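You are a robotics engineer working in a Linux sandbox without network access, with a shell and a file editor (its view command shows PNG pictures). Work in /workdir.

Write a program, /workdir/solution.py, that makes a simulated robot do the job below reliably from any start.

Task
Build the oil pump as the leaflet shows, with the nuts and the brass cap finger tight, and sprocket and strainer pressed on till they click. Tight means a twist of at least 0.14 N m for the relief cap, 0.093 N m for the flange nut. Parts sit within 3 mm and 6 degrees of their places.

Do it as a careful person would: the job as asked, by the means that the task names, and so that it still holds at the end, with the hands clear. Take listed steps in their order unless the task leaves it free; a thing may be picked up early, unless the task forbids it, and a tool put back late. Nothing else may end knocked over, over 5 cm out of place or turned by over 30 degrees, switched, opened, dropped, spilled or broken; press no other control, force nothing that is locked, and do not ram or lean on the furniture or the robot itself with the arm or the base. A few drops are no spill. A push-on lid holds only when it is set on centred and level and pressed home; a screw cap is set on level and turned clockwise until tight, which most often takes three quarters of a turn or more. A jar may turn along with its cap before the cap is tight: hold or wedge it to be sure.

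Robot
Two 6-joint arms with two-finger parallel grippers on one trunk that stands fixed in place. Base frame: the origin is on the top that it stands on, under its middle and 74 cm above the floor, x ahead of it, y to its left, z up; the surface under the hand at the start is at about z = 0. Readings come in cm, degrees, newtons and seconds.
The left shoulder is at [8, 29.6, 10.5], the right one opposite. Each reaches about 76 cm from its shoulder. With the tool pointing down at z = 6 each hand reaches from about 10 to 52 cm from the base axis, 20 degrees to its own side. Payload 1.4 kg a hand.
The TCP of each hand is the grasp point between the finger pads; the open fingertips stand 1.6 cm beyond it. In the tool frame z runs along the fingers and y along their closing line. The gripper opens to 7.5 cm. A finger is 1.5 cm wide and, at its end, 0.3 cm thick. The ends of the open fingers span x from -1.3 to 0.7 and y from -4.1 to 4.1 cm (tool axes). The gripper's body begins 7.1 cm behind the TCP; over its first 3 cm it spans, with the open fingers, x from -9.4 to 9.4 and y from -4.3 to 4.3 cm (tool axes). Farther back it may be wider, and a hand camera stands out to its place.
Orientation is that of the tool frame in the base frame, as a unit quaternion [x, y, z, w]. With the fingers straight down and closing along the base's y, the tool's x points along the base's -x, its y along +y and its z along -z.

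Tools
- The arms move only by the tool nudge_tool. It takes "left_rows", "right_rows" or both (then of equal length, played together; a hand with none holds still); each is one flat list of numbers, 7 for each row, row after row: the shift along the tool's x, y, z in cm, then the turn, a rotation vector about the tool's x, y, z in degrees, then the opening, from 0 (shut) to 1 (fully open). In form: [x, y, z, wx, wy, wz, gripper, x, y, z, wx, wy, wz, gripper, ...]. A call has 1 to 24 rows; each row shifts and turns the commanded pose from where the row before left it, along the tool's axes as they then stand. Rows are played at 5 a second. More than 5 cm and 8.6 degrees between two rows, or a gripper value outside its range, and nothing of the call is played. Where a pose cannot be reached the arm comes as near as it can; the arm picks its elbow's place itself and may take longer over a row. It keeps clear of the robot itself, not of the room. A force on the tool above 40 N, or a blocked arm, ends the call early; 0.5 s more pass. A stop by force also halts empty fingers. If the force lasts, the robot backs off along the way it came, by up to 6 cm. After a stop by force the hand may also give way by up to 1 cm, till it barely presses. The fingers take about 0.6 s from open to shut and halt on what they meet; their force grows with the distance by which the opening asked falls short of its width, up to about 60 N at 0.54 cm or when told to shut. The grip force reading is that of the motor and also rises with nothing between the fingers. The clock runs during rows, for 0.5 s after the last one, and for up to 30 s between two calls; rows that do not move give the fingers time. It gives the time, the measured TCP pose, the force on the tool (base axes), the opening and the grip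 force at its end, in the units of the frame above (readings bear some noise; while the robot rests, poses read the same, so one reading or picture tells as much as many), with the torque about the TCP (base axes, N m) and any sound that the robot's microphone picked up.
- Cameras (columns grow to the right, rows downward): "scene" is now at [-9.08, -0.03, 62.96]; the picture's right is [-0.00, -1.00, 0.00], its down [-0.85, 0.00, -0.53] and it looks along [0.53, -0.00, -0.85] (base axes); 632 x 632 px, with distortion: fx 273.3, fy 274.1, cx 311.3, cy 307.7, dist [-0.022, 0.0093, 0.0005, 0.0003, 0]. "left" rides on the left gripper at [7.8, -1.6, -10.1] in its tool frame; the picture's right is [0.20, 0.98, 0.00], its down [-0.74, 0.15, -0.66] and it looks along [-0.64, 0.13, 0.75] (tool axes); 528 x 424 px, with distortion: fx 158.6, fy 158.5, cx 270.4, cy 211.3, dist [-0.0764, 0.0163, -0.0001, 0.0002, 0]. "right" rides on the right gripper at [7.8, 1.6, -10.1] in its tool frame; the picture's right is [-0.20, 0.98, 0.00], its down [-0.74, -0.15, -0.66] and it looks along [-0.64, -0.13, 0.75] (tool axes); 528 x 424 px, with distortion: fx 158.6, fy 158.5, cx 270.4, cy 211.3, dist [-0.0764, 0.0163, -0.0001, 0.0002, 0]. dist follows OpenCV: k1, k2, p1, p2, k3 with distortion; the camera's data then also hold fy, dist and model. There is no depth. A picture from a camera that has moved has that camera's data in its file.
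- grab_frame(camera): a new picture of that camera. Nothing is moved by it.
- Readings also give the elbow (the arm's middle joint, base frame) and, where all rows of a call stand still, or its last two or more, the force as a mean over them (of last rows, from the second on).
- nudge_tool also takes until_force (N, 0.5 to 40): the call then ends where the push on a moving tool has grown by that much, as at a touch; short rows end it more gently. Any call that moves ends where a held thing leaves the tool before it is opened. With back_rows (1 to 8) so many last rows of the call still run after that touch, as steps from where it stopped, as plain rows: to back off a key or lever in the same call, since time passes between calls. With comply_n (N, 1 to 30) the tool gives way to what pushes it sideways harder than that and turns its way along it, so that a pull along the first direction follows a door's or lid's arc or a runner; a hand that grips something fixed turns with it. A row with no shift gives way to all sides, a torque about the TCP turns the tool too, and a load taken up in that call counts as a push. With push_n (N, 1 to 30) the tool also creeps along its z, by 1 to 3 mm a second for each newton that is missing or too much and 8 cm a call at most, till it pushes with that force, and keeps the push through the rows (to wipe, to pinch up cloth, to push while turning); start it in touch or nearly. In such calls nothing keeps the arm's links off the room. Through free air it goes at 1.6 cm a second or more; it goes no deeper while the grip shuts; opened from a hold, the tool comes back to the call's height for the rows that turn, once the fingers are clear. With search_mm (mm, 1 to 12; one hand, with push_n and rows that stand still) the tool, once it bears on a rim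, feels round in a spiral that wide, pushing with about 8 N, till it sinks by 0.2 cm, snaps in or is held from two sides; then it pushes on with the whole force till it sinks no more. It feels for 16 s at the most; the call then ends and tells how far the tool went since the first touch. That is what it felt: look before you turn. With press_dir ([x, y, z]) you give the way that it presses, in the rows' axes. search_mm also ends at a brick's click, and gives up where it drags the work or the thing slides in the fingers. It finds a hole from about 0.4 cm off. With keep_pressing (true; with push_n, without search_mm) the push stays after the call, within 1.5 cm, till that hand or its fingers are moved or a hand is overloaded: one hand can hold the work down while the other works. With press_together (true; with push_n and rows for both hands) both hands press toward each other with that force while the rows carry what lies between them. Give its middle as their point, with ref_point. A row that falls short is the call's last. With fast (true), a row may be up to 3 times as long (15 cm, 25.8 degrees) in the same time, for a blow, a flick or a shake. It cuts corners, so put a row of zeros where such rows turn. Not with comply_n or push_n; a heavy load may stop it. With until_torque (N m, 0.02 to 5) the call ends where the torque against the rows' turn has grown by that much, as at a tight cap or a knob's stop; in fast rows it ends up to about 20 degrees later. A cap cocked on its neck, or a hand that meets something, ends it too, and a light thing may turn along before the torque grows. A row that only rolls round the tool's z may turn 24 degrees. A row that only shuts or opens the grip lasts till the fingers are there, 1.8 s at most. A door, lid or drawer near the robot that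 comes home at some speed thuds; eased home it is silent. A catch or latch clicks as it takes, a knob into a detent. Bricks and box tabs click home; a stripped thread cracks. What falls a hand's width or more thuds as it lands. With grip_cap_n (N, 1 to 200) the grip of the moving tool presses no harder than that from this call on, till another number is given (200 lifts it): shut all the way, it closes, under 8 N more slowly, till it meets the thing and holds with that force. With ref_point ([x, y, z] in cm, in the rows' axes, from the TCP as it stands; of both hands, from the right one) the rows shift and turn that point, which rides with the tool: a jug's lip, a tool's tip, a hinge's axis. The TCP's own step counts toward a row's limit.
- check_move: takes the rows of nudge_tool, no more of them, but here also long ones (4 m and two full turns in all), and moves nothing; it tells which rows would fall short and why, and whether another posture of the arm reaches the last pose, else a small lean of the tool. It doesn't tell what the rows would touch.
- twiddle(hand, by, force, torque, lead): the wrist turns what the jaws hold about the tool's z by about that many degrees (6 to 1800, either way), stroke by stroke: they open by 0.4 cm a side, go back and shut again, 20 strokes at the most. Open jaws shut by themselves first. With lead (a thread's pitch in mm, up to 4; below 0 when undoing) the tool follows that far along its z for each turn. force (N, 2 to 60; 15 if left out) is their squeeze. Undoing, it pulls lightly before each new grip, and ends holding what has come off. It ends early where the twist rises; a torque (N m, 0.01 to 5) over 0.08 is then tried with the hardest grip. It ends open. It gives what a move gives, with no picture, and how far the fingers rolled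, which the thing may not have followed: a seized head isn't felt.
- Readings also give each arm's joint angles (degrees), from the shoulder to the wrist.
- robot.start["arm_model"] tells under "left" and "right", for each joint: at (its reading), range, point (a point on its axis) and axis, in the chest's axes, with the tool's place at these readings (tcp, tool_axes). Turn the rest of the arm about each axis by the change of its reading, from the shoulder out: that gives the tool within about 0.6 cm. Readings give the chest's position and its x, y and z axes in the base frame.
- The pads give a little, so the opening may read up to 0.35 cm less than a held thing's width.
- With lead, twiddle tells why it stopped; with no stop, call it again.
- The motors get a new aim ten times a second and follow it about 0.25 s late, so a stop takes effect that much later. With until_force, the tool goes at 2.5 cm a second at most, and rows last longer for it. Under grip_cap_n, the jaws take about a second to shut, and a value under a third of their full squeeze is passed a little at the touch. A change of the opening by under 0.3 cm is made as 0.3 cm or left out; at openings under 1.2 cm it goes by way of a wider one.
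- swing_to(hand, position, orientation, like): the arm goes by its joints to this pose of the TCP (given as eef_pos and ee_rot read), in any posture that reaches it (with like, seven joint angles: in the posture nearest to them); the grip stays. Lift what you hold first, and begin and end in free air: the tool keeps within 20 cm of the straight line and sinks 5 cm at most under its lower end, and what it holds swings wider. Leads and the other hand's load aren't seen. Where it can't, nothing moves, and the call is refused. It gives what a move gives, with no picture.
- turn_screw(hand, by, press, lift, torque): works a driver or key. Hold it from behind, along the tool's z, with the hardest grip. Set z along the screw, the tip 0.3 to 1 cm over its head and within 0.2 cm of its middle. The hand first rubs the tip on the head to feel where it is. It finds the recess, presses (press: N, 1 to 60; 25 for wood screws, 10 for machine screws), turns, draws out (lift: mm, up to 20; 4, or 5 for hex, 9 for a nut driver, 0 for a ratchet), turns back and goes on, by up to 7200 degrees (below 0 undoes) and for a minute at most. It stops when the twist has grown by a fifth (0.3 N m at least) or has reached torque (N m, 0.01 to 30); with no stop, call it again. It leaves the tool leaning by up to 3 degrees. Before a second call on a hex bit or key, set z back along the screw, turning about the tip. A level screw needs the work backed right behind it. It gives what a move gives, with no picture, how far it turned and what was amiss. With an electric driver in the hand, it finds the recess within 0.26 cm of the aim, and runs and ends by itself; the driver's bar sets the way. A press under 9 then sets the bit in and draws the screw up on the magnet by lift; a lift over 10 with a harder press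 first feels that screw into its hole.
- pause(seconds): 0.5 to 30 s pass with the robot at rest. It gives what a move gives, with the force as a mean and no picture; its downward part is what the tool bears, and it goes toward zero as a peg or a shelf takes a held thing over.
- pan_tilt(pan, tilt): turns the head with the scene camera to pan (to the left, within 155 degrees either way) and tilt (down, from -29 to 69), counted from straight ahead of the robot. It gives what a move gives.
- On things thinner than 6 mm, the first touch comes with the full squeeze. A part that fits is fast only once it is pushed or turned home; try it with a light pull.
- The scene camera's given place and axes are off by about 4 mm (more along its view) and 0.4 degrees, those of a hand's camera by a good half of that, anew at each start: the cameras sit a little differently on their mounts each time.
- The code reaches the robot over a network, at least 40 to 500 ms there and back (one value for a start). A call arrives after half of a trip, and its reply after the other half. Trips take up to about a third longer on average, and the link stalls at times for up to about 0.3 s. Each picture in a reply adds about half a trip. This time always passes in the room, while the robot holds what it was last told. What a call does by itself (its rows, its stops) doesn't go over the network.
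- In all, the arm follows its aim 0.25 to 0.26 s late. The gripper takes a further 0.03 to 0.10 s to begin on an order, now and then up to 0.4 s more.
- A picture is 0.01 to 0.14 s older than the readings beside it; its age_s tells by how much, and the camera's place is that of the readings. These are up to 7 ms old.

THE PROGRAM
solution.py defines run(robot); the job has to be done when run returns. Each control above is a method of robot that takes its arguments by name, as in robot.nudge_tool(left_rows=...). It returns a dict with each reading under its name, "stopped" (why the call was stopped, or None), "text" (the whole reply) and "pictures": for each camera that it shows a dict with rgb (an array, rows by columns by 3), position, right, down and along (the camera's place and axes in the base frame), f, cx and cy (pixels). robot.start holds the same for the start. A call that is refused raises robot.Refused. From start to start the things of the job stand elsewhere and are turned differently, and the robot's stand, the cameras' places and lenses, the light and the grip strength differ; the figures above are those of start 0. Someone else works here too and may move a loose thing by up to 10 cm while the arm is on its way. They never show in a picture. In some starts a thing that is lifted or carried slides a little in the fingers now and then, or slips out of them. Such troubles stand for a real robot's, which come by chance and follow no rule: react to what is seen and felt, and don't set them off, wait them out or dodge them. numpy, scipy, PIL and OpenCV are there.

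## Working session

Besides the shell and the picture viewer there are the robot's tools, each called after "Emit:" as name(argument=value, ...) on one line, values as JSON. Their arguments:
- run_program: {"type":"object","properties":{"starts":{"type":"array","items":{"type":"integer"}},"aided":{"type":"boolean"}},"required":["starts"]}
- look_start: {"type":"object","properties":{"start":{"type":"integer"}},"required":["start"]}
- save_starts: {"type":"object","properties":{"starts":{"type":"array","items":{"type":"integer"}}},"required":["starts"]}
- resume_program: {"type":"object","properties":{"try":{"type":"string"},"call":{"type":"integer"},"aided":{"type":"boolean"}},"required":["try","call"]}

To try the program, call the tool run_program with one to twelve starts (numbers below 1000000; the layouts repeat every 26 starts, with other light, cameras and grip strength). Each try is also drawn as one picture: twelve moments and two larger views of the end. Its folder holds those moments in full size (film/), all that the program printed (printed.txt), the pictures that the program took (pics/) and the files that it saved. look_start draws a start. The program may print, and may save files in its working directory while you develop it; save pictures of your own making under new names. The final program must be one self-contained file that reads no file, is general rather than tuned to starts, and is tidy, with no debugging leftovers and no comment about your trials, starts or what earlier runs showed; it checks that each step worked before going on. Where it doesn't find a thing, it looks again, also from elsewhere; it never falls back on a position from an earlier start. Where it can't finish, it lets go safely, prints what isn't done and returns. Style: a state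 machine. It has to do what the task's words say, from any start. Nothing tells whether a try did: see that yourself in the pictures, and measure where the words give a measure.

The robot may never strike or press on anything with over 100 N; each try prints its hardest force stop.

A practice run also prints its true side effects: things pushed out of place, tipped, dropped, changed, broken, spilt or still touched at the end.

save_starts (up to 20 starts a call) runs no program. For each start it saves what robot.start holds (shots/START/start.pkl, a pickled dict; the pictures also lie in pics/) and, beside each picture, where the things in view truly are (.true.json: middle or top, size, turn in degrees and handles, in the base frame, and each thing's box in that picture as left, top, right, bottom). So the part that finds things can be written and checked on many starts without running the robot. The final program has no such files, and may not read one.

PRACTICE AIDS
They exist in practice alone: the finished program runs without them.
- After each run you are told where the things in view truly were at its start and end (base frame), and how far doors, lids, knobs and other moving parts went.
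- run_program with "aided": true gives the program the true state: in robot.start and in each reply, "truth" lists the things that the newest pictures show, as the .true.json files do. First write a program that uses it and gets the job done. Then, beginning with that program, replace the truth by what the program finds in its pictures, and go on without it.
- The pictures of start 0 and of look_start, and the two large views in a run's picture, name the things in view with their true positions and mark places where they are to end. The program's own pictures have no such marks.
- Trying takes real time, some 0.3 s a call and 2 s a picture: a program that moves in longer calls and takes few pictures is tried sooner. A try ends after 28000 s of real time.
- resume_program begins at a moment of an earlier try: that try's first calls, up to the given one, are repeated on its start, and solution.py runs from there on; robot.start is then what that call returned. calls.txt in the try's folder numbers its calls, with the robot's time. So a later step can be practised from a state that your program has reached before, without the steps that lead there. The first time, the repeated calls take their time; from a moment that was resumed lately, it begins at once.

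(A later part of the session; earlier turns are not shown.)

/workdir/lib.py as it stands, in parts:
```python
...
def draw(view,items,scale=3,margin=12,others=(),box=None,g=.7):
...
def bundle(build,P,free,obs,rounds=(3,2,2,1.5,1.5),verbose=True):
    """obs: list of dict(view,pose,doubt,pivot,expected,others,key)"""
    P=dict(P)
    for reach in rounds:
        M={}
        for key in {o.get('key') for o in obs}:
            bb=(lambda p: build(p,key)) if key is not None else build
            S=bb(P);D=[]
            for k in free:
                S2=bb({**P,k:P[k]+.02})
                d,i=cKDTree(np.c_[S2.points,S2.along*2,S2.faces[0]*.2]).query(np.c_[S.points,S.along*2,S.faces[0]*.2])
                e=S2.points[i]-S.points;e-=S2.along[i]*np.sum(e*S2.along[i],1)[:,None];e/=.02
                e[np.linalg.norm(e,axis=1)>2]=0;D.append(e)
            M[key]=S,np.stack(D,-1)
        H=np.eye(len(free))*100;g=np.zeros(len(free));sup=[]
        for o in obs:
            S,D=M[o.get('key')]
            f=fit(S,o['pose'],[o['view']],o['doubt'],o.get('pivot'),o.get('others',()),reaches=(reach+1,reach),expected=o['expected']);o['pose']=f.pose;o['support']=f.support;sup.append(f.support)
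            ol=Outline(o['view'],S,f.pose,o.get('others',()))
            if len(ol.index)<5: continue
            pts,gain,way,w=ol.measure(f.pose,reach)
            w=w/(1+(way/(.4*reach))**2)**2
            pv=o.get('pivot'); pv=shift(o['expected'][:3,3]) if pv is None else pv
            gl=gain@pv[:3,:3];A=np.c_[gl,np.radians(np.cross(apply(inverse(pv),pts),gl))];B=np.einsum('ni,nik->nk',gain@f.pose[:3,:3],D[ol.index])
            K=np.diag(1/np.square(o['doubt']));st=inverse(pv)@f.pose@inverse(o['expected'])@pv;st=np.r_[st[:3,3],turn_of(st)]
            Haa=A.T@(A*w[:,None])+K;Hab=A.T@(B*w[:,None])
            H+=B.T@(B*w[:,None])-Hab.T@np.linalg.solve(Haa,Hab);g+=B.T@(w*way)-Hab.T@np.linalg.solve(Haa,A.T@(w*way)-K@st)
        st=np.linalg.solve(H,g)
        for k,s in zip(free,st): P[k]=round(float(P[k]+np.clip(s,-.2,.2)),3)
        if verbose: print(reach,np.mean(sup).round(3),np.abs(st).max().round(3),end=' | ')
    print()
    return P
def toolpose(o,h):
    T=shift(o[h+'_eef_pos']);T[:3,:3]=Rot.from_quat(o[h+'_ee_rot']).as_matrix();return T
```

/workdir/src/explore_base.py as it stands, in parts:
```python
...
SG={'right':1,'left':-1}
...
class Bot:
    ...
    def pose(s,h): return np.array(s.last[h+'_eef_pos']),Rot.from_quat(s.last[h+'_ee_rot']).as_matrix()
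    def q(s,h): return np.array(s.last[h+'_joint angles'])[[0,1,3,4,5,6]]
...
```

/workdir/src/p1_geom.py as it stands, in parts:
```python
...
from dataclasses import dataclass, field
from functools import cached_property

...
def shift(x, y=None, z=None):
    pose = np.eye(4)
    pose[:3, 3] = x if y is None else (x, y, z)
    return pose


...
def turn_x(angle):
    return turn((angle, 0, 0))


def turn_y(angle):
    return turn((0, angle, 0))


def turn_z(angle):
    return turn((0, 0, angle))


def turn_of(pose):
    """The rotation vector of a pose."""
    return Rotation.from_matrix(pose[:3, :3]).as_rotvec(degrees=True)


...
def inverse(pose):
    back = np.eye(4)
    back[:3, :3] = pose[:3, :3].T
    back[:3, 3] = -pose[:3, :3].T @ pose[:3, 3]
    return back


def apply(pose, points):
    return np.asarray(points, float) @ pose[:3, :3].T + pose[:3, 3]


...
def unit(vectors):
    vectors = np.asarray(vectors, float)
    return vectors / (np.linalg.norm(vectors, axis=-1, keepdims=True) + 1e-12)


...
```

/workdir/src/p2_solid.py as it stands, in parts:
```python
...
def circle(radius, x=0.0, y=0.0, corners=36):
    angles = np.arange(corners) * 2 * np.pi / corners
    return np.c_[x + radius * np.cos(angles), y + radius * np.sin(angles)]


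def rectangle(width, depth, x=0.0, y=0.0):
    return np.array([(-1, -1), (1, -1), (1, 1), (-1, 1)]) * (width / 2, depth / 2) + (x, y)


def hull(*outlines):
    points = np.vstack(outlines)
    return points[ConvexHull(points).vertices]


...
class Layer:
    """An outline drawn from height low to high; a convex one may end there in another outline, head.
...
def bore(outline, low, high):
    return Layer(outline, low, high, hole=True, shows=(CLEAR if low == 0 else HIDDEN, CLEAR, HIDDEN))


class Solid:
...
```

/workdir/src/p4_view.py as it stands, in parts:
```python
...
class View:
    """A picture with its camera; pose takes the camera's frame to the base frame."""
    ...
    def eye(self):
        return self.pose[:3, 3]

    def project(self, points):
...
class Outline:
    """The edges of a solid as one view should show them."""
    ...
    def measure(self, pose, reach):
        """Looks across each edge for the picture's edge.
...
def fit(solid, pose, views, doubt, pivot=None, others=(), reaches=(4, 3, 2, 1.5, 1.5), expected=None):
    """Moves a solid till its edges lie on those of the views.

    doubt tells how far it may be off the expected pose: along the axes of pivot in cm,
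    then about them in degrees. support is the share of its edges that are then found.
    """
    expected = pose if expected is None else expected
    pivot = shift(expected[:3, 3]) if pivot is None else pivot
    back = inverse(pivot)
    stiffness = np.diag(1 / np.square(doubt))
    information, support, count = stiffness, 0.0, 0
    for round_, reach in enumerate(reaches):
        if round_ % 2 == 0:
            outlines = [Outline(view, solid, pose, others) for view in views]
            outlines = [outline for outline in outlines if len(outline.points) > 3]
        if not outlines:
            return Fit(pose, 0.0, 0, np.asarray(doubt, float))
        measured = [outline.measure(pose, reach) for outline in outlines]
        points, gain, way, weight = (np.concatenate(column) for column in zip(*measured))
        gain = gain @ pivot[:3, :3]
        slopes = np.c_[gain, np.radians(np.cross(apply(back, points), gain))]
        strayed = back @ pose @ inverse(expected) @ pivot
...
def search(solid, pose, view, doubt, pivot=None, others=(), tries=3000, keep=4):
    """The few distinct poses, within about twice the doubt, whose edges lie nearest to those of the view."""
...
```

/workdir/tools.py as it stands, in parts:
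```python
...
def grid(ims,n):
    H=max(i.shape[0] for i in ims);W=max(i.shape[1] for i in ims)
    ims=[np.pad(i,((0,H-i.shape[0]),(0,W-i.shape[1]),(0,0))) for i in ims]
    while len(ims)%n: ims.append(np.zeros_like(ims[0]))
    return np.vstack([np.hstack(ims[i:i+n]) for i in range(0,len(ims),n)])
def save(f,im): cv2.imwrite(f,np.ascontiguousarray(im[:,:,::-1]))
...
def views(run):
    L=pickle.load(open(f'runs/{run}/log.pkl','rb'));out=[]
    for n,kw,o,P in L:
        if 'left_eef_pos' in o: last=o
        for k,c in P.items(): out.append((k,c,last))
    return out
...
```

View /workdir/tmp/a.png

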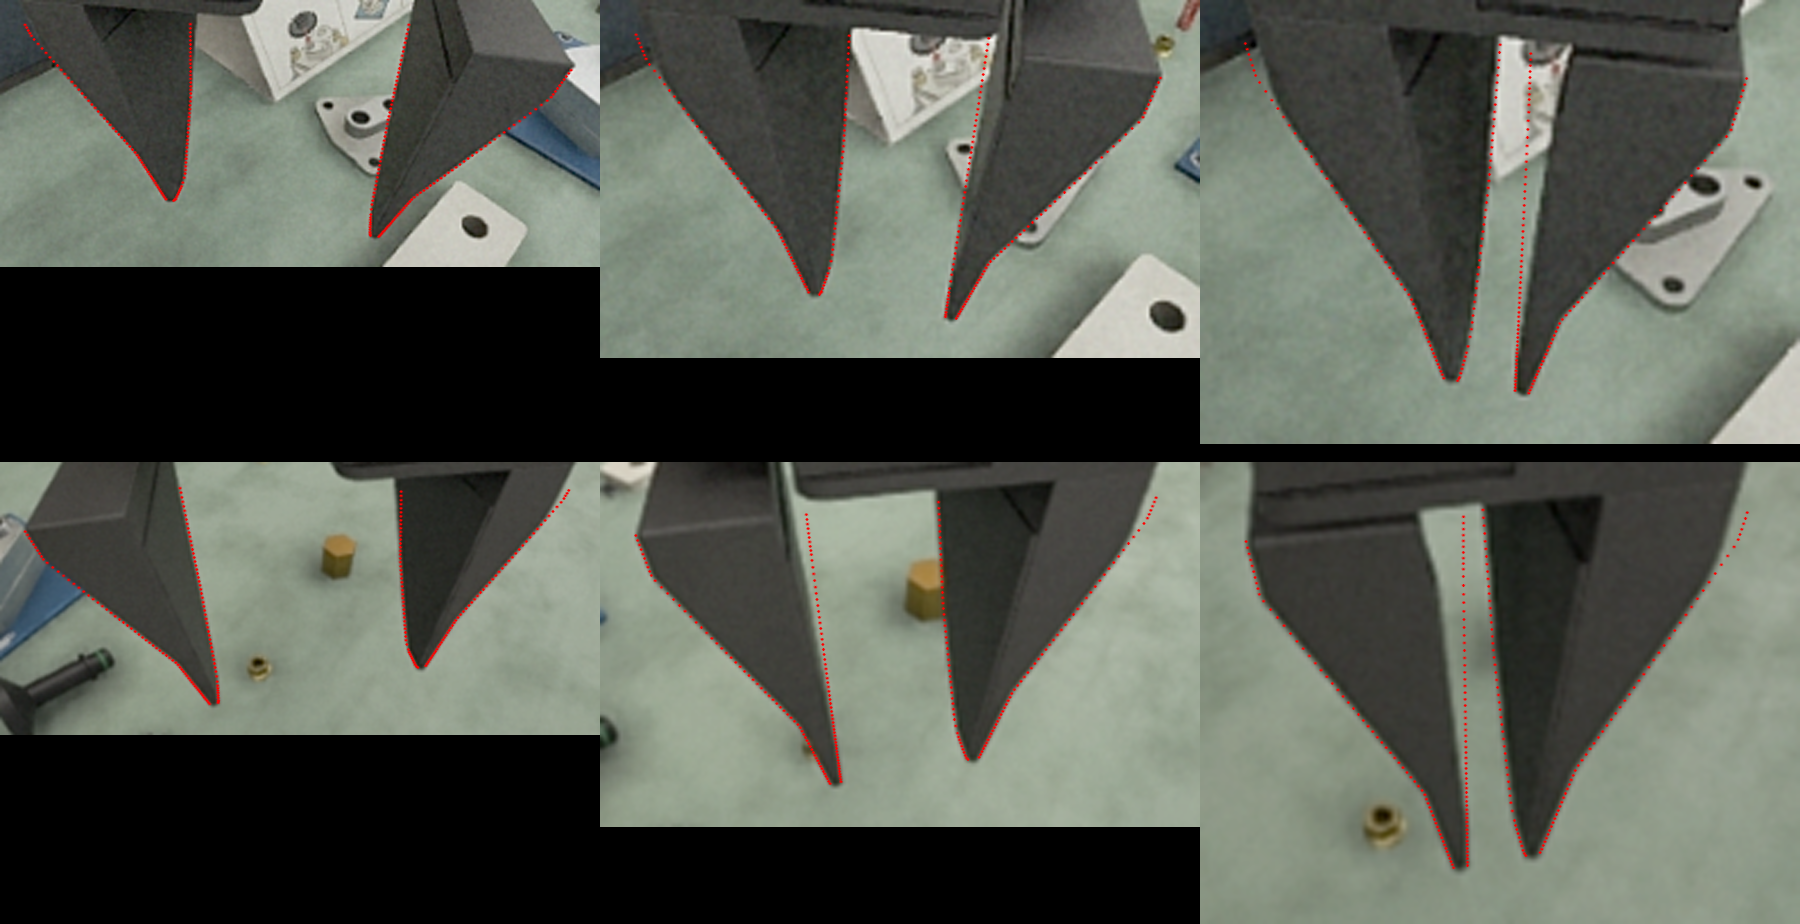

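```bash
cd /workdir && python3 - <<'EOF'
s=open('src/p4_view.py').read()
s=s.replace("outlines = [Outline(view, solid, pose, others) for view in views]","outlines = [Outline(view, shape, pose, others) for view, shape in zip(views, shapes)]")
s=s.replace("    expected = pose if expected is None else expected\n","    shapes = solid if isinstance(solid, list) else [solid] * len(views)\n    expected = pose if expected is None else expected\n")
s=s.replace("Moves a solid till its edges lie on those of the views.","Moves a solid (or one for each view) till its edges lie on those of the views.")
open('src/p4_view.py','w').write(s)
s=open('lib.py').read()
s=s.replace("for key in {o.get('key') for o in obs}:","for key in {k for o in obs for k in o.get('keys',[None])}:")
s=s.replace("""            S,D=M[o.get('key')]
            f=fit(S,o['pose'],[o['view']],""","""            vs=o.get('views') or [o['view']];SD=[M[k] for k in o.get('keys',[None]*len(vs))]
            f=fit([x[0] for x in SD],o['pose'],vs,""")
s=s.replace("""            ol=Outline(o['view'],S,f.pose,o.get('others',()))
            if len(ol.index)<5: continue
            pts,gain,way,w=ol.measure(f.pose,reach)
""","""            ols=[(Outline(v,S,f.pose,o.get('others',())),D) for v,(S,D) in zip(vs,SD)];ols=[x for x in ols if len(x[0].index)>4]
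            if not ols: continue
            pts,gain,way,w,DD=(np.concatenate(c) for c in zip(*[ol.measure(f.pose,reach)+(D[ol.index],) for ol,D in ols]))
""").replace("gain@f.pose[:3,:3],D[ol.index])","gain@f.pose[:3,:3],DD)")
open('lib.py','w').write(s)
EOF
cat > /tmp/fing.py <<'EOF'
import sys; sys.path.insert(0,'/workdir')
from lib import *
F=dict(z0=1.55,f0=.3,b0=-.4,t0=.15,i0=0,z1=1.3,f1=.6,b1=-.8,t1=.3,i1=0,z2=-1.2,f2=.65,b2=-2.6,t2=.75,i2=.1,z3=-5.4,f3=.7,b3=-5.2,t3=2.45,i3=.28,z4=-6.2,f4=.7,b4=-5.8,t4=2.45,i4=.3)
def fingers(p,w):
    L=[]
    for sg in (-1,1):
        def sec(i):
            a=p['i0']+p['i3']*(1.55-p[f'z{i}'])/7;b=p[f't{i}'];f=p['f0' if i==0 else 'f1']
            return rectangle(f-p[f'b{i}'],b-a,(f+p[f'b{i}'])/2,sg*(w+a+b)/2)
        for i in range(3): L.append(Layer(sec(i+1),p[f'z{i+1}'],p[f'z{i}'],sec(i),shows=(HIDDEN,FAINT if i==0 else HIDDEN,FAINT)))
    return Solid(L,.15)
def mount(h):
    sg=1 if h=='right' else -1
    T=shift(7.8,1.6*sg,-10.1);r=unit([-.203*sg,.979,0]);a=unit([-.643,-.1333*sg,.7543]);T[:3,:3]=Rot.from_matrix(np.c_[r,np.cross(a,r),a]).as_matrix();return T
if __name__=='__main__':
    obs=[]
    for s in range(12):
      V=views(f'008_start{s}')
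      for grp in (V[3:6],V[6:9]):
        vs=[]
        for k,c,o in grp:
            v=View(c);v.pose=mount(k);v.usable[268:]=0;vs.append(v)
        obs.append(dict(views=vs,pose=np.eye(4),expected=np.eye(4),pivot=shift(v.eye),doubt=[.15,.15,.15,.15,.15,.15],keys=[7.5,3.375,1.2],s=s,h=k))
    F=bundle(fingers,F,[k for k in F if k[1]!='4' and k not in('f2','f3','i1','i2')],obs,(6,5,4,3,3,2,2,2,1.5,1.5,1.5));print(F)
    D=[]
    for o in obs:
        d=inverse(o['pivot'])@o['pose']@o['pivot'];D.append(np.r_[d[:3,3],turn_of(d),o['support']])
    print(np.mean(D,0).round(2),np.std(D,0).round(2),np.mean(D[::2],0).round(2),np.mean(D[1::2],0).round(2))
    for o in obs[:3]:
        for v,k in zip(o['views'],o['keys']): print(fit(fingers(F,k),o['pose'],[v],o['doubt'],o['pivot'],expected=np.eye(4)).pose[:3,3].round(2),end='')
        print()
    save('tmp/a.png',grid([draw(v,[(fingers(F,k),o['pose'])],400) for o in obs[:1] for v,k in zip(o['views'],o['keys'])],3))
EOF
python3 /tmp/fing.py
```

```text
6 0.749 0.584 | 5 0.836 0.395 | 4 0.886 0.22 | 3 0.901 0.064 | 3 0.902 0.019 | 2 0.905 0.009 | 2 0.905 0.004 | 2 0.905 0.004 | 1.5 0.904 0.004 | 1.5 0.904 0.002 | 1.5 0.904 0.002 | 
{'z0': 1.374, 'f0': 0.503, 'b0': -0.162, 't0': 0.15, 'i0': -0.027, 'z1': 1.271, 'f1': 0.65, 'b1': -0.602, 't1': 0.311, 'i1': 0, 'z2': -1.247, 'f2': 0.65, 'b2': -3.017, 't2': 0.761, 'i2': 0.1, 'z3': -4.811, 'f3': 0.7, 'b3': -5.873, 't3': 2.244, 'i3': 0.344, 'z4': -6.2, 'f4': 0.7, 'b4': -5.8, 't4': 2.45, 'i4': 0.3}
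[ 0.   -0.01 -0.    0.05 -0.01  0.02  0.9 ] [0.15 0.12 0.19 0.07 0.04 0.11 0.03] [-0.02 -0.02 -0.    0.09 -0.   -0.04  0.9 ] [ 0.03 -0.    0.    0.01 -0.01  0.08  0.91]
[ 0.26 -0.02  0.07][ 0.32 -0.03 -0.03][ 0.26 -0.02  0.07]
[ 0.02 -0.39  0.15][ 0.08 -0.37  0.05][ 0.1  -0.36  0.01]
[ 0.08 -0.08 -0.05][-0.   -0.06  0.06][ 0.08 -0.08 -0.02]
```

View /workdir/tmp/a.png

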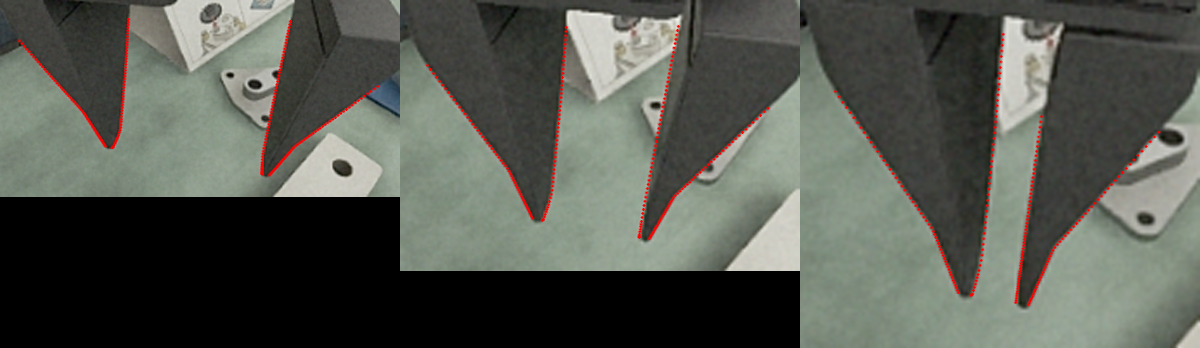

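```bash
cd /workdir && cat > src/p3_models.py <<'EOF'
# ---------------------------------------------------------------------------
# The hand
# ---------------------------------------------------------------------------

SIDE = {"right": 1, "left": -1}
FULL_OPENING = 7.5
# Cross-sections of a finger in the tool frame: z, back and front in x, inner and outer face in y.
FINGER = ((-4.81, -5.87, 0.65, 0.286, 2.244), (-1.25, -3.02, 0.65, 0.11, 0.761),
          (1.27, -0.60, 0.65, -0.013, 0.311), (1.374, -0.16, 0.50, -0.018, 0.15))


@lru_cache(maxsize=64)
def fingers(opening):
    layers = []
    for side in (-1, 1):
        rings = [rectangle(front - back, outer - inner, (front + back) / 2, side * (opening + inner + outer) / 2)
                 for _, back, front, inner, outer in FINGER]
        layers += [Layer(rings[k], FINGER[k][0], FINGER[k + 1][0], rings[k + 1],
                         shows=(HIDDEN, FAINT if k == 2 else HIDDEN, FAINT)) for k in range(3)]
    return Solid(layers)
EOF
sed -i 's/from functools import cached_property/from functools import cached_property, lru_cache/' src/p1_geom.py
cat >> lib.py <<'EOF'
def mount0(h):
    sg=1 if h=='right' else -1
    T=shift(7.8,1.6*sg,-10.1);r=unit([-.203*sg,.979,0]);a=unit([-.643,-.1333*sg,.7543]);T[:3,:3]=Rot.from_matrix(np.c_[r,np.cross(a,r),a]).as_matrix();return T
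def calib_mount(h,V):
    vs=[];ss=[]
    for k,c,o in V:
        v=View(c);v.pose=mount0(h);v.usable[268:]=0;vs.append(v);ss.append(fingers(round(o[h+'_grip_width'],1)))
    f=fit(ss,np.eye(4),vs,[.17,.17,.17,.12,.12,.12],shift(v.eye),reaches=(6,5,3,2,1.5,1.5))
    return inverse(f.pose)@mount0(h)
def mask_own(v,M,w):
    keep=v.pose;v.pose=M;v.usable[258:]=0
    for sg in (-1,1):
        for k in range(3):
            P=[(x,sg*(w/2+y),z) for z,b,f,i,o in FINGER[k:k+2] for x in (b,f) for y in (i,o)]
            if k==0: P+=[(.7,sg*(w/2+y),-6.5) for y in (.3,2.5)]
            cv2.fillConvexPoly(v.usable,cv2.convexHull(np.round(v.project(np.array(P))).astype(np.int32)),0)
    v.usable=cv2.erode(v.usable,np.ones((3,3),np.uint8));v.pose=keep
def handview(k,c,o,M):
    v=View(c);v.pose=toolpose(o,k)@M[k];mask_own(v,M[k],o[k+'_grip_width']);return v
EOF
cat > /tmp/ba.py <<'EOF'
import sys; sys.path.insert(0,'/workdir')
from lib import *
import time
P=dict(pw=20,pd=15,px=1.2,py=1.2,ph=.6,top=4.6,floor=2.6,pr=2.05,gx=1.6,br=.7,s0=-5.4,s1x=2.6,s1y=3.7,sr=.4,sh=2.1,bx=7.5,bro=1.0,bri=.75,bh=.8,tx=-2.5,ty=6.1,tr=.85,
 x0=-5.4,y0=0,x1=2.6,y1=-3.7,x2=7.9,y2=0,x3=-2.6,y3=6.4,x4=-2.7,y4=-2.7,r0=1.2,r1=1.2,r2=1.4,r3=1.4,r4=1.2,wx=8.8,wy=6.3,wr=.7)
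def body(p):
    g=type('G',(),p)
    out=hull(*[circle(p[f'r{i}'],p[f'x{i}'],p[f'y{i}']) for i in range(5)])
    L=[Layer(rectangle(g.pw,g.pd,g.px,g.py),0,g.ph,shows=(FAINT,FAINT,FAINT)),Layer(out,g.ph,g.top),Layer(circle(g.bro,g.bx),g.top,g.top+g.bh,shows=(HIDDEN,FAINT,FAINT))]
    L+=[Layer(circle(g.sr,x,y),g.top,g.top+g.sh,shows=(CLEAR,FAINT,FAINT)) for x,y in ((g.s0,0),(g.s1x,g.s1y),(g.s1x,-g.s1y))]
    L+=[Layer(circle(g.wr,g.px+a*g.wx,g.py+b*g.wy),g.ph,g.ph+.12,shows=(CLEAR,FAINT,HIDDEN)) for a in (-1,1) for b in (-1,1)]
    for s in (-1,1): L+=[bore(circle(g.pr,s*g.gx),g.floor,g.top),bore(circle(g.br,s*g.gx),g.ph,g.floor)]
    L+=[bore(circle(g.bri,g.bx),1,g.top+g.bh),bore(circle(g.tr,g.tx,g.ty),1,g.top)]
    return Solid(L,.25)
if __name__=='__main__':
    A=[v for v in views('006_start5')[3:] if v[0]!='scene'];V=A[:44];F=views('008_start5')
    M={'left':calib_mount('left',F[3:6]),'right':calib_mount('right',F[6:9])}
    S=body(P);T0=shift(39.6,3.9,0)@turn_z(-89);obs=[]
    for i,(k,c,o) in enumerate(V):
        v=handview(k,c,o,M);pv=shift(o[k+'_eef_pos']);db=[.5,.5,.5,3,3,3]
        f=max((fit(S,T,[v],db,pv,expected=T0) for T in search(S,T0,v,db,pv)),key=lambda f:f.support)
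        obs.append(dict(view=v,pose=f.pose,doubt=db,pivot=pv,expected=T0))
    P=bundle(body,P,[k for k in P if k not in('pw','sr')],obs,(4,3,3,3,2,2,2,2,1.5,1.5,1.5));print(P)
    S=body(P)
    save('tmp/a.png',grid([draw(o['view'],[(S,o['pose'])],600) for o in obs[::8]],3))
    print([round(o['support'],2) for o in obs])
    pickle.dump((P,M,[o['pose'] for o in obs]),open('tmp/ba.pkl','wb'))
EOF
python3 /tmp/ba.py
```

```text
4 0.58 0.282 | 3 0.682 0.129 | 3 0.715 0.137 | 3 0.736 0.054 | 2 0.76 0.049 | 2 0.764 0.025 | 2 0.762 0.026 | 2 0.762 0.025 | 1.5 0.767 0.018 | 1.5 0.766 0.017 | 1.5 0.766 0.017 | 
{'pw': 20, 'pd': 15.231, 'px': 1.02, 'py': 1.312, 'ph': 0.762, 'top': 4.807, 'floor': 2.533, 'pr': 2.034, 'gx': 1.643, 'br': 0.759, 's0': -5.365, 's1x': 2.444, 's1y': 3.594, 'sr': 0.4, 'sh': 2.191, 'bx': 7.414, 'bro': 0.779, 'bri': 0.726, 'bh': 0.821, 'tx': -2.485, 'ty': 6.161, 'tr': 0.836, 'x0': -5.392, 'y0': -0.027, 'x1': 2.432, 'y1': -3.414, 'x2': 7.345, 'y2': 0.012, 'x3': -2.39, 'y3': 6.062, 'x4': -2.563, 'y4': -2.366, 'r0': 1.288, 'r1': 1.472, 'r2': 1.785, 'r3': 1.743, 'r4': 1.399, 'wx': 8.819, 'wy': 6.436, 'wr': 0.725}
[0.76, 0.72, 0.74, 0.69, 0.8, 0.77, 0.75, 0.76, 0.8, 0.76, 0.73, 0.7, 0.72, 0.75, 0.73, 0.72, 0.76, 0.78, 0.79, 0.72, 0.73, 0.78, 0.77, 0.67, 0.78, 0.81, 0.77, 0.81, 0.76, 0.8, 0.81, 0.81, 0.78, 0.75, 0.79, 0.79, 0.78, 0.79, 0.75, 0.82, 0.79, 0.83, 0.75, 0.83]
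```

View /workdir/tmp/a.png

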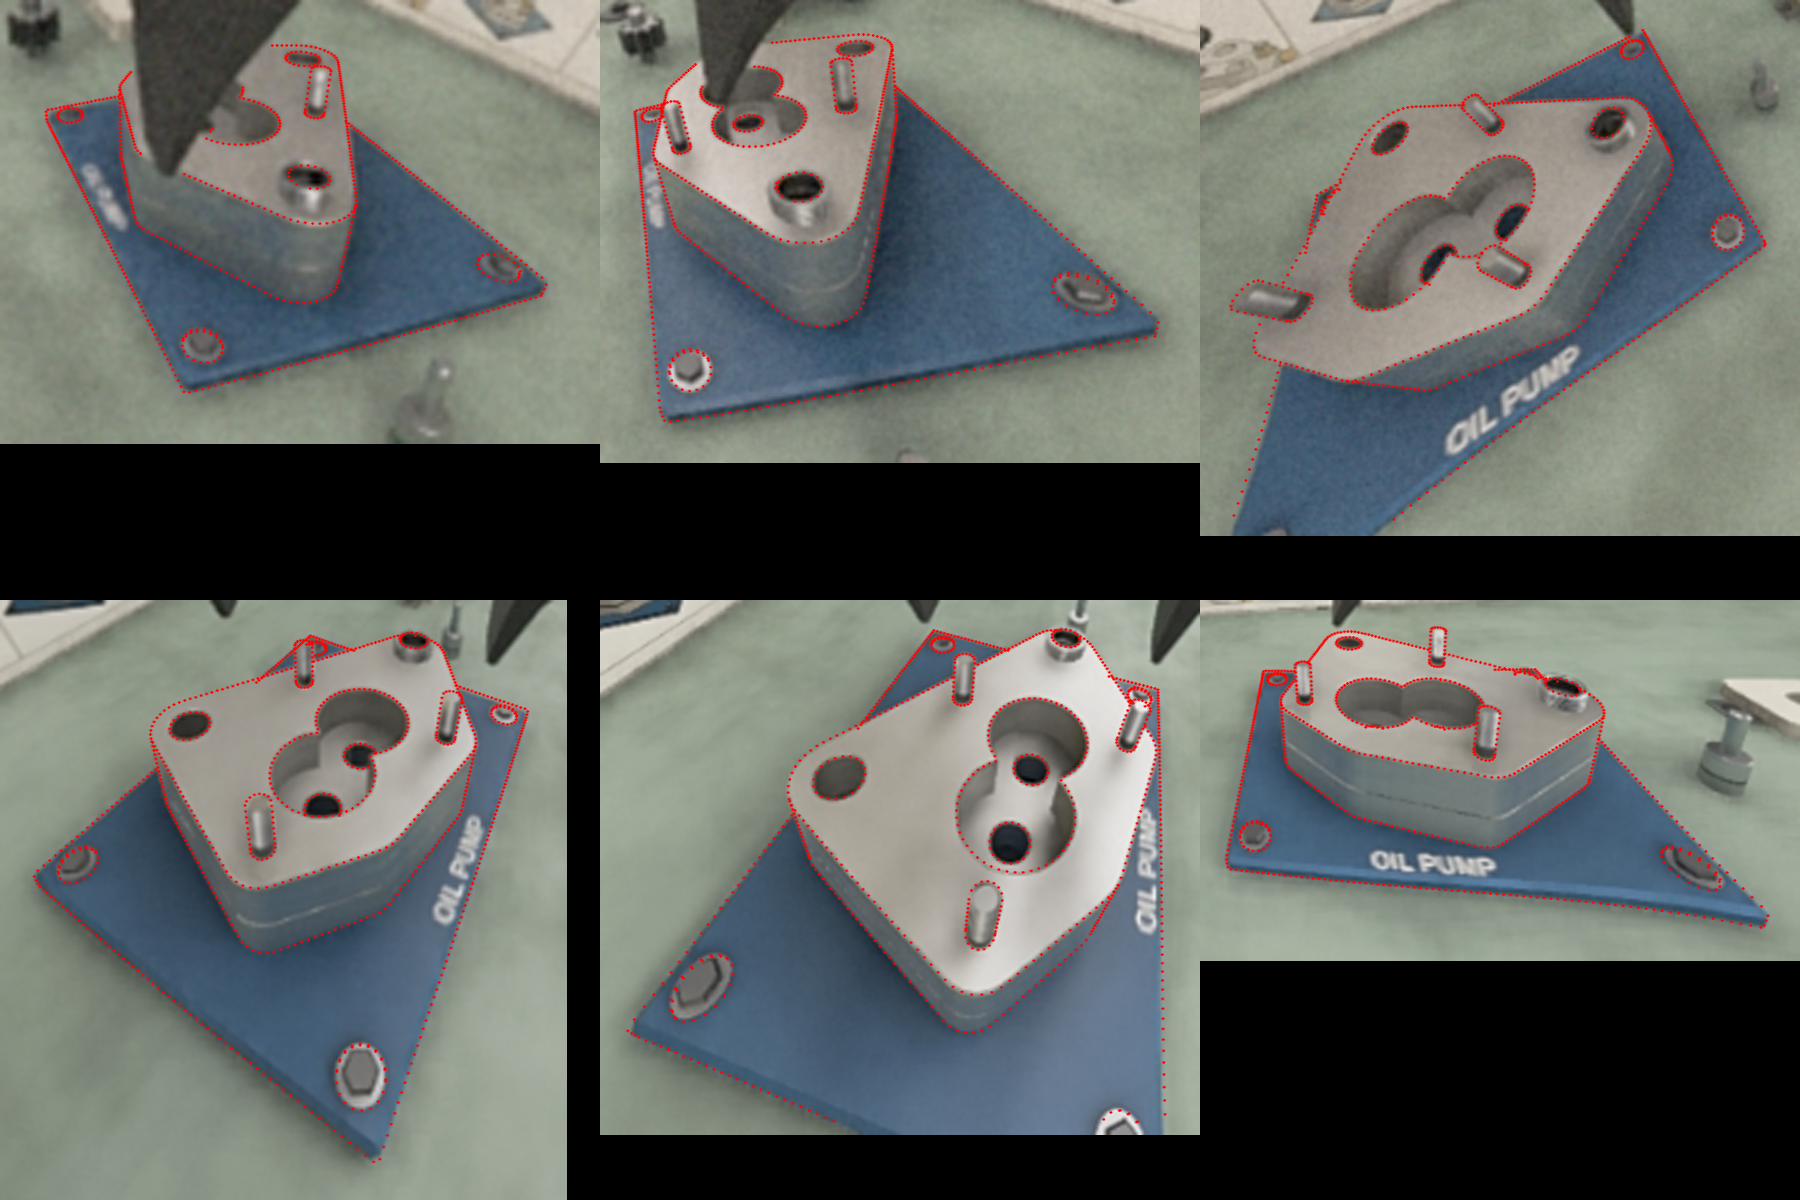

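```bash
cd /workdir && cat > /tmp/err.py <<'EOF'
import sys; sys.path.insert(0,'/workdir'); sys.path.insert(0,'/workdir/src')
from lib import *
import explore_base as E
P,M,poses=pickle.load(open('tmp/ba.pkl','rb'))
V=[v for v in views('006_start5')[3:] if v[0]!='scene'][:44]
B=shift(39.6,3.9,0)@turn_z(-89)
def frames(h,q):
    sg=E.SG[h];out=[]
    T=shift(6,-30*sg,10.5);out.append((T[:3,3],T[:3,2]*sg));T=T@turn_z(sg*q[0])@shift(2,0,0)
    out.append((T[:3,3],T[:3,1]));T=T@turn_y(q[1])@shift(0,0,26.4)
    out.append((T[:3,3],T[:3,1]));T=T@turn_y(q[2]-13.76)@shift(0,0,25.22)
    out.append((T[:3,3],T[:3,1]));T=T@turn_y(q[3]+13.76)@shift(0,0,7.4)
    out.append((T[:3,3],T[:3,0]*sg));T=T@turn_x(sg*(q[4]-90));out.append((T[:3,3],T[:3,2]*sg))
    return out
for h in ('right','left'):
    rows=[];Y=[];qs=[]
    for (k,c,o),Bi in zip(V,poses):
        if k!=h: continue
        Tr=toolpose(o,k);Tt=B@inverse(Bi)@Tr;q=np.array(o[k+'_joint angles'])[[0,1,3,4,5,6]];qs.append(q)
        y=np.r_[Tt[:3,3]-Tr[:3,3],turn_of(Tt@inverse(Tr))];Y.append(y);p=Tr[:3,3];R=Tr[:3,:3]
        if len(Y)<9: print(h,q,y.round(2),(R.T@y[:3]).round(2),(R.T@y[3:]).round(2))
        fr=frames(h,q)
        J=np.array([np.r_[np.radians(np.cross(a,p-pt)),a] for pt,a in fr]).T
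        tool=np.block([[R,np.zeros((3,3))],[np.zeros((3,3)),R]])
        base=np.array([np.r_[e,0,0,0] for e in np.eye(3)]+[np.r_[np.radians(np.cross(e,p-B[:3,3])),e] for e in np.eye(3)]).T
        ms=[((fr[1][0]+fr[2][0])/2,1.4,1),((fr[2][0]+fr[3][0])/2,1.0,2),((fr[3][0]+fr[4][0])/2,.5,3),(apply(Tr,[-4.4,0,-11]),.9,5)]
        tau=np.array([sum(np.dot(a,np.cross(c_-pt,[0,0,-9.8*m]))/100 for c_,m,l in ms if l>=j) for j,(pt,a) in enumerate(fr)])
        dq=np.sign(q-qs[-2]) if len(qs)>1 else np.zeros(6)
        rows.append(dict(J=J,tool=tool,toolR=tool[:,3:],base3=base[:,[0,1,5]],base=base,grav=(J*tau)[:,1:5],sgn=(J*np.sign(tau))[:,3:5],back=J*dq,gain=J*(q-q*0)/100,scale=np.r_[(Tt@M[h])[:3,3]-B[:3,3],0,0,0][:,None]/100))
    Y=np.array(Y);W=np.tile([1,1,1,.3,.3,.3],len(Y))
    for names in (['base3','toolR'],['base','tool'],['base3','J'],['base3','J','tool'],['base3','J','tool','grav'],['base3','J','tool','grav','scale'],['base','J','tool','grav','sgn','scale'],['base','J','tool','grav','back','scale'],['base','J','tool','grav','gain','scale']):
        A=np.vstack([np.hstack([r[n] for n in names]) for r in rows]);Aw=A*W[:,None];x=np.linalg.solve(Aw.T@Aw+1e-3*np.eye(A.shape[1]),Aw.T@(Y.ravel()*W))
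        print(names,(Y.ravel()-A@x).reshape(-1,6).std(0).round(3));i=0
        if len(names)>3 or len(names)==2:
          for n in names: m=rows[0][n].shape[1];print('    ',n,x[i:i+m].round(2),end='');i+=m
          print()
EOF
python3 /tmp/err.py
```

```text
right [ 43.4   4.5  96.1  69.3  74.5 -51. ] [-0.16 -2.08  0.26  0.63  0.98 -4.2 ] [ 1.87  0.39 -0.89] [ 0.46 -0.86  4.25]
right [ 55.9  28.8  70.2  57.  118.1  36. ] [ 0.07 -1.12  0.06  3.19  0.77 -2.76] [ 0.16 -1.11 -0.04] [-1.06  0.4   4.14]
right [ 52.3  13.3  82.7  82.2 113.9  82.1] [ 0.11 -1.19  0.29  2.32 -0.57 -3.57] [-0.75 -0.98  0.04] [-0.65  0.77  4.17]
right [ 47.2  35.8  54.9  62.5 117.   51.5] [ 0.19 -0.69  0.31  3.01 -0.16 -2.45] [-0.46 -0.62 -0.12] [-0.91  0.06  3.78]
right [20.1 40.  49.  81.3 79.2 26.6] [ 0.76 -1.43  0.54  1.75  0.31 -4.08] [-0.95 -1.19 -0.79] [-1.43 -0.54  4.18]
right [ 44.8  10.2  85.4  78.   71.7 -61. ] [-0.11 -2.05  0.32  0.19  0.9  -3.95] [ 1.72  0.73 -0.9 ] [ 0.52 -0.66  3.96]
right [ 27.5   8.3  98.9  62.8  51.  -67. ] [-0.01 -2.09  0.37  0.43  1.99 -2.96] [ 1.36  0.39 -1.58] [ 0.39 -1.01  3.43]
right [ 59.3  26.9  69.   75.1  91.9 -14.7] [-0.36 -1.75  0.14  1.68  0.76 -3.85] [ 1.75 -0.16 -0.39] [-0.63 -1.11  4.07]
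['base3', 'toolR'] [0.234 0.336 0.152 0.415 0.737 0.284]
     base3 [-0.08 -1.49  1.28]     toolR [ 0.04 -0.51  5.08]
['base', 'tool'] [0.183 0.152 0.148 0.259 0.461 0.332]
     base [ 0.45 -1.54 -0.08  0.78 -0.21  0.22]     tool [-0.06  0.52 -0.48 -0.22 -0.03  4.02]
['base3', 'J'] [0.136 0.216 0.102 0.328 0.337 0.226]
     base3 [-0.06 -1.91  0.81]     J [-0.27 -0.03 -0.36 -0.44 -0.74  4.51]
['base3', 'J', 'tool'] [0.146 0.141 0.074 0.294 0.242 0.236]
['base3', 'J', 'tool', 'grav'] [0.132 0.138 0.067 0.318 0.236 0.213]
     base3 [ 0.05 -1.8   0.54]     J [-0.55 -0.23 -1.57 -0.82 -0.96  2.22]     tool [-0.04  0.31 -0.33  0.1   0.01  1.74]     grav [ 0.01  0.4  -0.7   1.13]
['base3', 'J', 'tool', 'grav', 'scale'] [0.076 0.091 0.068 0.319 0.206 0.209]
     base3 [ 0.28 -1.49  0.61]     J [-0.43 -0.64  0.29 -1.21 -0.93  2.05]     tool [-0.06  0.2   0.14  0.15 -0.09  2.09]     grav [0.03 0.11 0.18 1.15]     scale [2.39]
['base', 'J', 'tool', 'grav', 'sgn', 'scale'] [0.067 0.082 0.051 0.243 0.218 0.164]
     base [ 0.57 -1.49  0.45  0.03 -0.93  0.69]     J [-0.52 -0.22  1.04 -1.1  -1.42  2.2 ]     tool [-0.07  0.17  0.2   0.13 -0.14  2.14]     grav [ 0.04 -0.04  0.46  1.02]     sgn [-0.    0.12]     scale [2.52]
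['base', 'J', 'tool', 'grav', 'back', 'scale'] [0.042 0.067 0.049 0.211 0.217 0.142]
     base [ 0.54 -1.49  0.56  0.25 -1.11  0.65]     J [-0.54  0.4   0.75 -0.96 -1.44  2.28]     tool [-0.1   0.16  0.19  0.15 -0.12  2.  ]     grav [ 0.03 -0.06  0.45  1.27]     back [-0.14 -0.03 -0.03 -0.04 -0.16 -0.04]     scale [2.82]
['base', 'J', 'tool', 'grav', 'gain', 'scale'] [0.065 0.084 0.051 0.246 0.207 0.175]
     base [ 0.56 -1.44  0.37  0.1  -1.01  0.73]     J [-0.44  0.18  0.54 -0.32 -0.27  2.18]     tool [-0.1   0.16  0.18  0.13 -0.16  2.15]     grav [-0.01  0.03  0.14  0.21]     gain [-0.29  0.55 -0.12 -0.61 -1.3  -0.06]     scale [2.66]
left [ 55.7   0.1 100.7  47.4 101.1  38.1] [ 0.45 -0.42 -0.39  3.21  1.02  0.18] [-0.24 -0.18  0.66] [-2.63  1.87  0.98]
left [ 42.4  17.6  92.9  28.  102.7  20.9] [ 0.65 -0.5  -0.7   2.39  1.4  -0.19] [-0.07 -0.21  1.05] [-1.33  2.09  1.25]
left [ 34.4  14.2  86.   58.5  76.7 -35.7] [ 0.36 -0.3  -0.22  2.02  0.66  0.04] [-0.26  0.25  0.37] [0.02 2.12 0.03]
left [56.7 31.  67.1 78.9 95.2 -2.4] [ 0.83 -0.38  0.2   2.39  0.96  0.1 ] [-0.76  0.53 -0.11] [-0.4   2.54  0.16]
left [ 47.3   4.8  96.1  50.8  90.  -24. ] [ 0.51 -0.21 -0.33  2.29  0.97 -0.07] [-0.17  0.33  0.53] [0.31 2.42 0.46]
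left [ 35.7  26.   68.4  78.5  81.3 -50. ] [ 0.53 -0.25  0.03  1.66  1.09 -0.08] [-0.28  0.51  0.03] [ 0.97  1.73 -0.11]
left [ 20.   39.5  52.9  79.3  55.  -63.5] [ 0.7  -0.29 -0.17  1.17  1.73  0.15] [-0.21  0.71  0.25] [ 1.22  1.19 -1.22]
left [ 28.7  28.2  71.9  73.6  68.5 -60.6] [ 0.67 -0.14 -0.1   1.48  1.44  0.17] [-0.1   0.68  0.09] [ 1.26  1.42 -0.82]
['base3', 'toolR'] [0.174 0.17  0.206 1.057 0.754 0.289]
     base3 [ 0.54 -0.22  1.25]     toolR [0.15 1.76 1.27]
['base', 'tool'] [0.161 0.146 0.229 0.512 0.349 0.21 ]
     base [ 0.22 -0.13 -0.16  1.44  1.38  0.85]     tool [ 0.3   0.14  0.04 -0.17  0.19  0.96]
['base3', 'J'] [0.2   0.178 0.098 0.219 0.269 0.242]
     base3 [ 0.79 -1.05  0.71]     J [-0.45  0.41 -0.53  2.37  0.34 -1.38]
['base3', 'J', 'tool'] [0.122 0.132 0.089 0.215 0.248 0.24 ]
['base3', 'J', 'tool', 'grav'] [0.12  0.131 0.083 0.221 0.245 0.236]
     base3 [ 1.05 -1.13  0.5 ]     J [-0.32  0.08 -1.54  1.77  0.2  -0.59]     tool [ 0.1   0.02 -0.42 -0.31  0.12  0.49]     grav [ 0.03  0.37 -0.39  0.22]
['base3', 'J', 'tool', 'grav', 'scale'] [0.071 0.08  0.076 0.223 0.24  0.231]
     base3 [ 1.33 -1.33  0.49]     J [-0.32 -0.67  1.03  1.54  0.21 -0.66]     tool [ 0.    0.01  0.06 -0.32 -0.07  0.43]     grav [0.05 0.01 0.23 0.91]     scale [2.14]
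['base', 'J', 'tool', 'grav', 'sgn', 'scale'] [0.07  0.077 0.068 0.216 0.236 0.2  ]
     base [ 1.51 -1.32 -0.55  0.24 -0.2   0.46]     J [-0.37 -0.92  0.82  1.18 -0.01 -0.64]     tool [-0.06  0.   -0.04 -0.27 -0.13  0.37]     grav [ 0.06 -0.08  0.43  0.74]     sgn [1.18 0.05]     scale [2.32]
['base', 'J', 'tool', 'grav', 'back', 'scale'] [0.054 0.032 0.061 0.205 0.241 0.141]
     base [ 1.4  -1.27 -0.34  0.22 -0.25  0.53]     J [-0.43 -0.54  0.78  2.13 -0.02 -0.52]     tool [-0.05  0.03  0.08 -0.22 -0.12  0.58]     grav [ 0.05 -0.08  0.46  0.9 ]     back [-0.15 -0.04  0.01 -0.01 -0.07 -0.09]     scale [2.6]
['base', 'J', 'tool', 'grav', 'gain', 'scale'] [0.069 0.072 0.069 0.203 0.236 0.181]
     base [ 1.31 -1.23 -0.46  0.22 -0.24  0.38]     J [-0.25 -0.38 -0.47  2.1   0.97 -0.58]     tool [-0.02 -0.   -0.06 -0.25 -0.02  0.44]     grav [ 0.05 -0.05  0.35 -0.55]     gain [-0.55  0.37  0.69  0.39 -1.1  -0.27]     scale [2.11]
```

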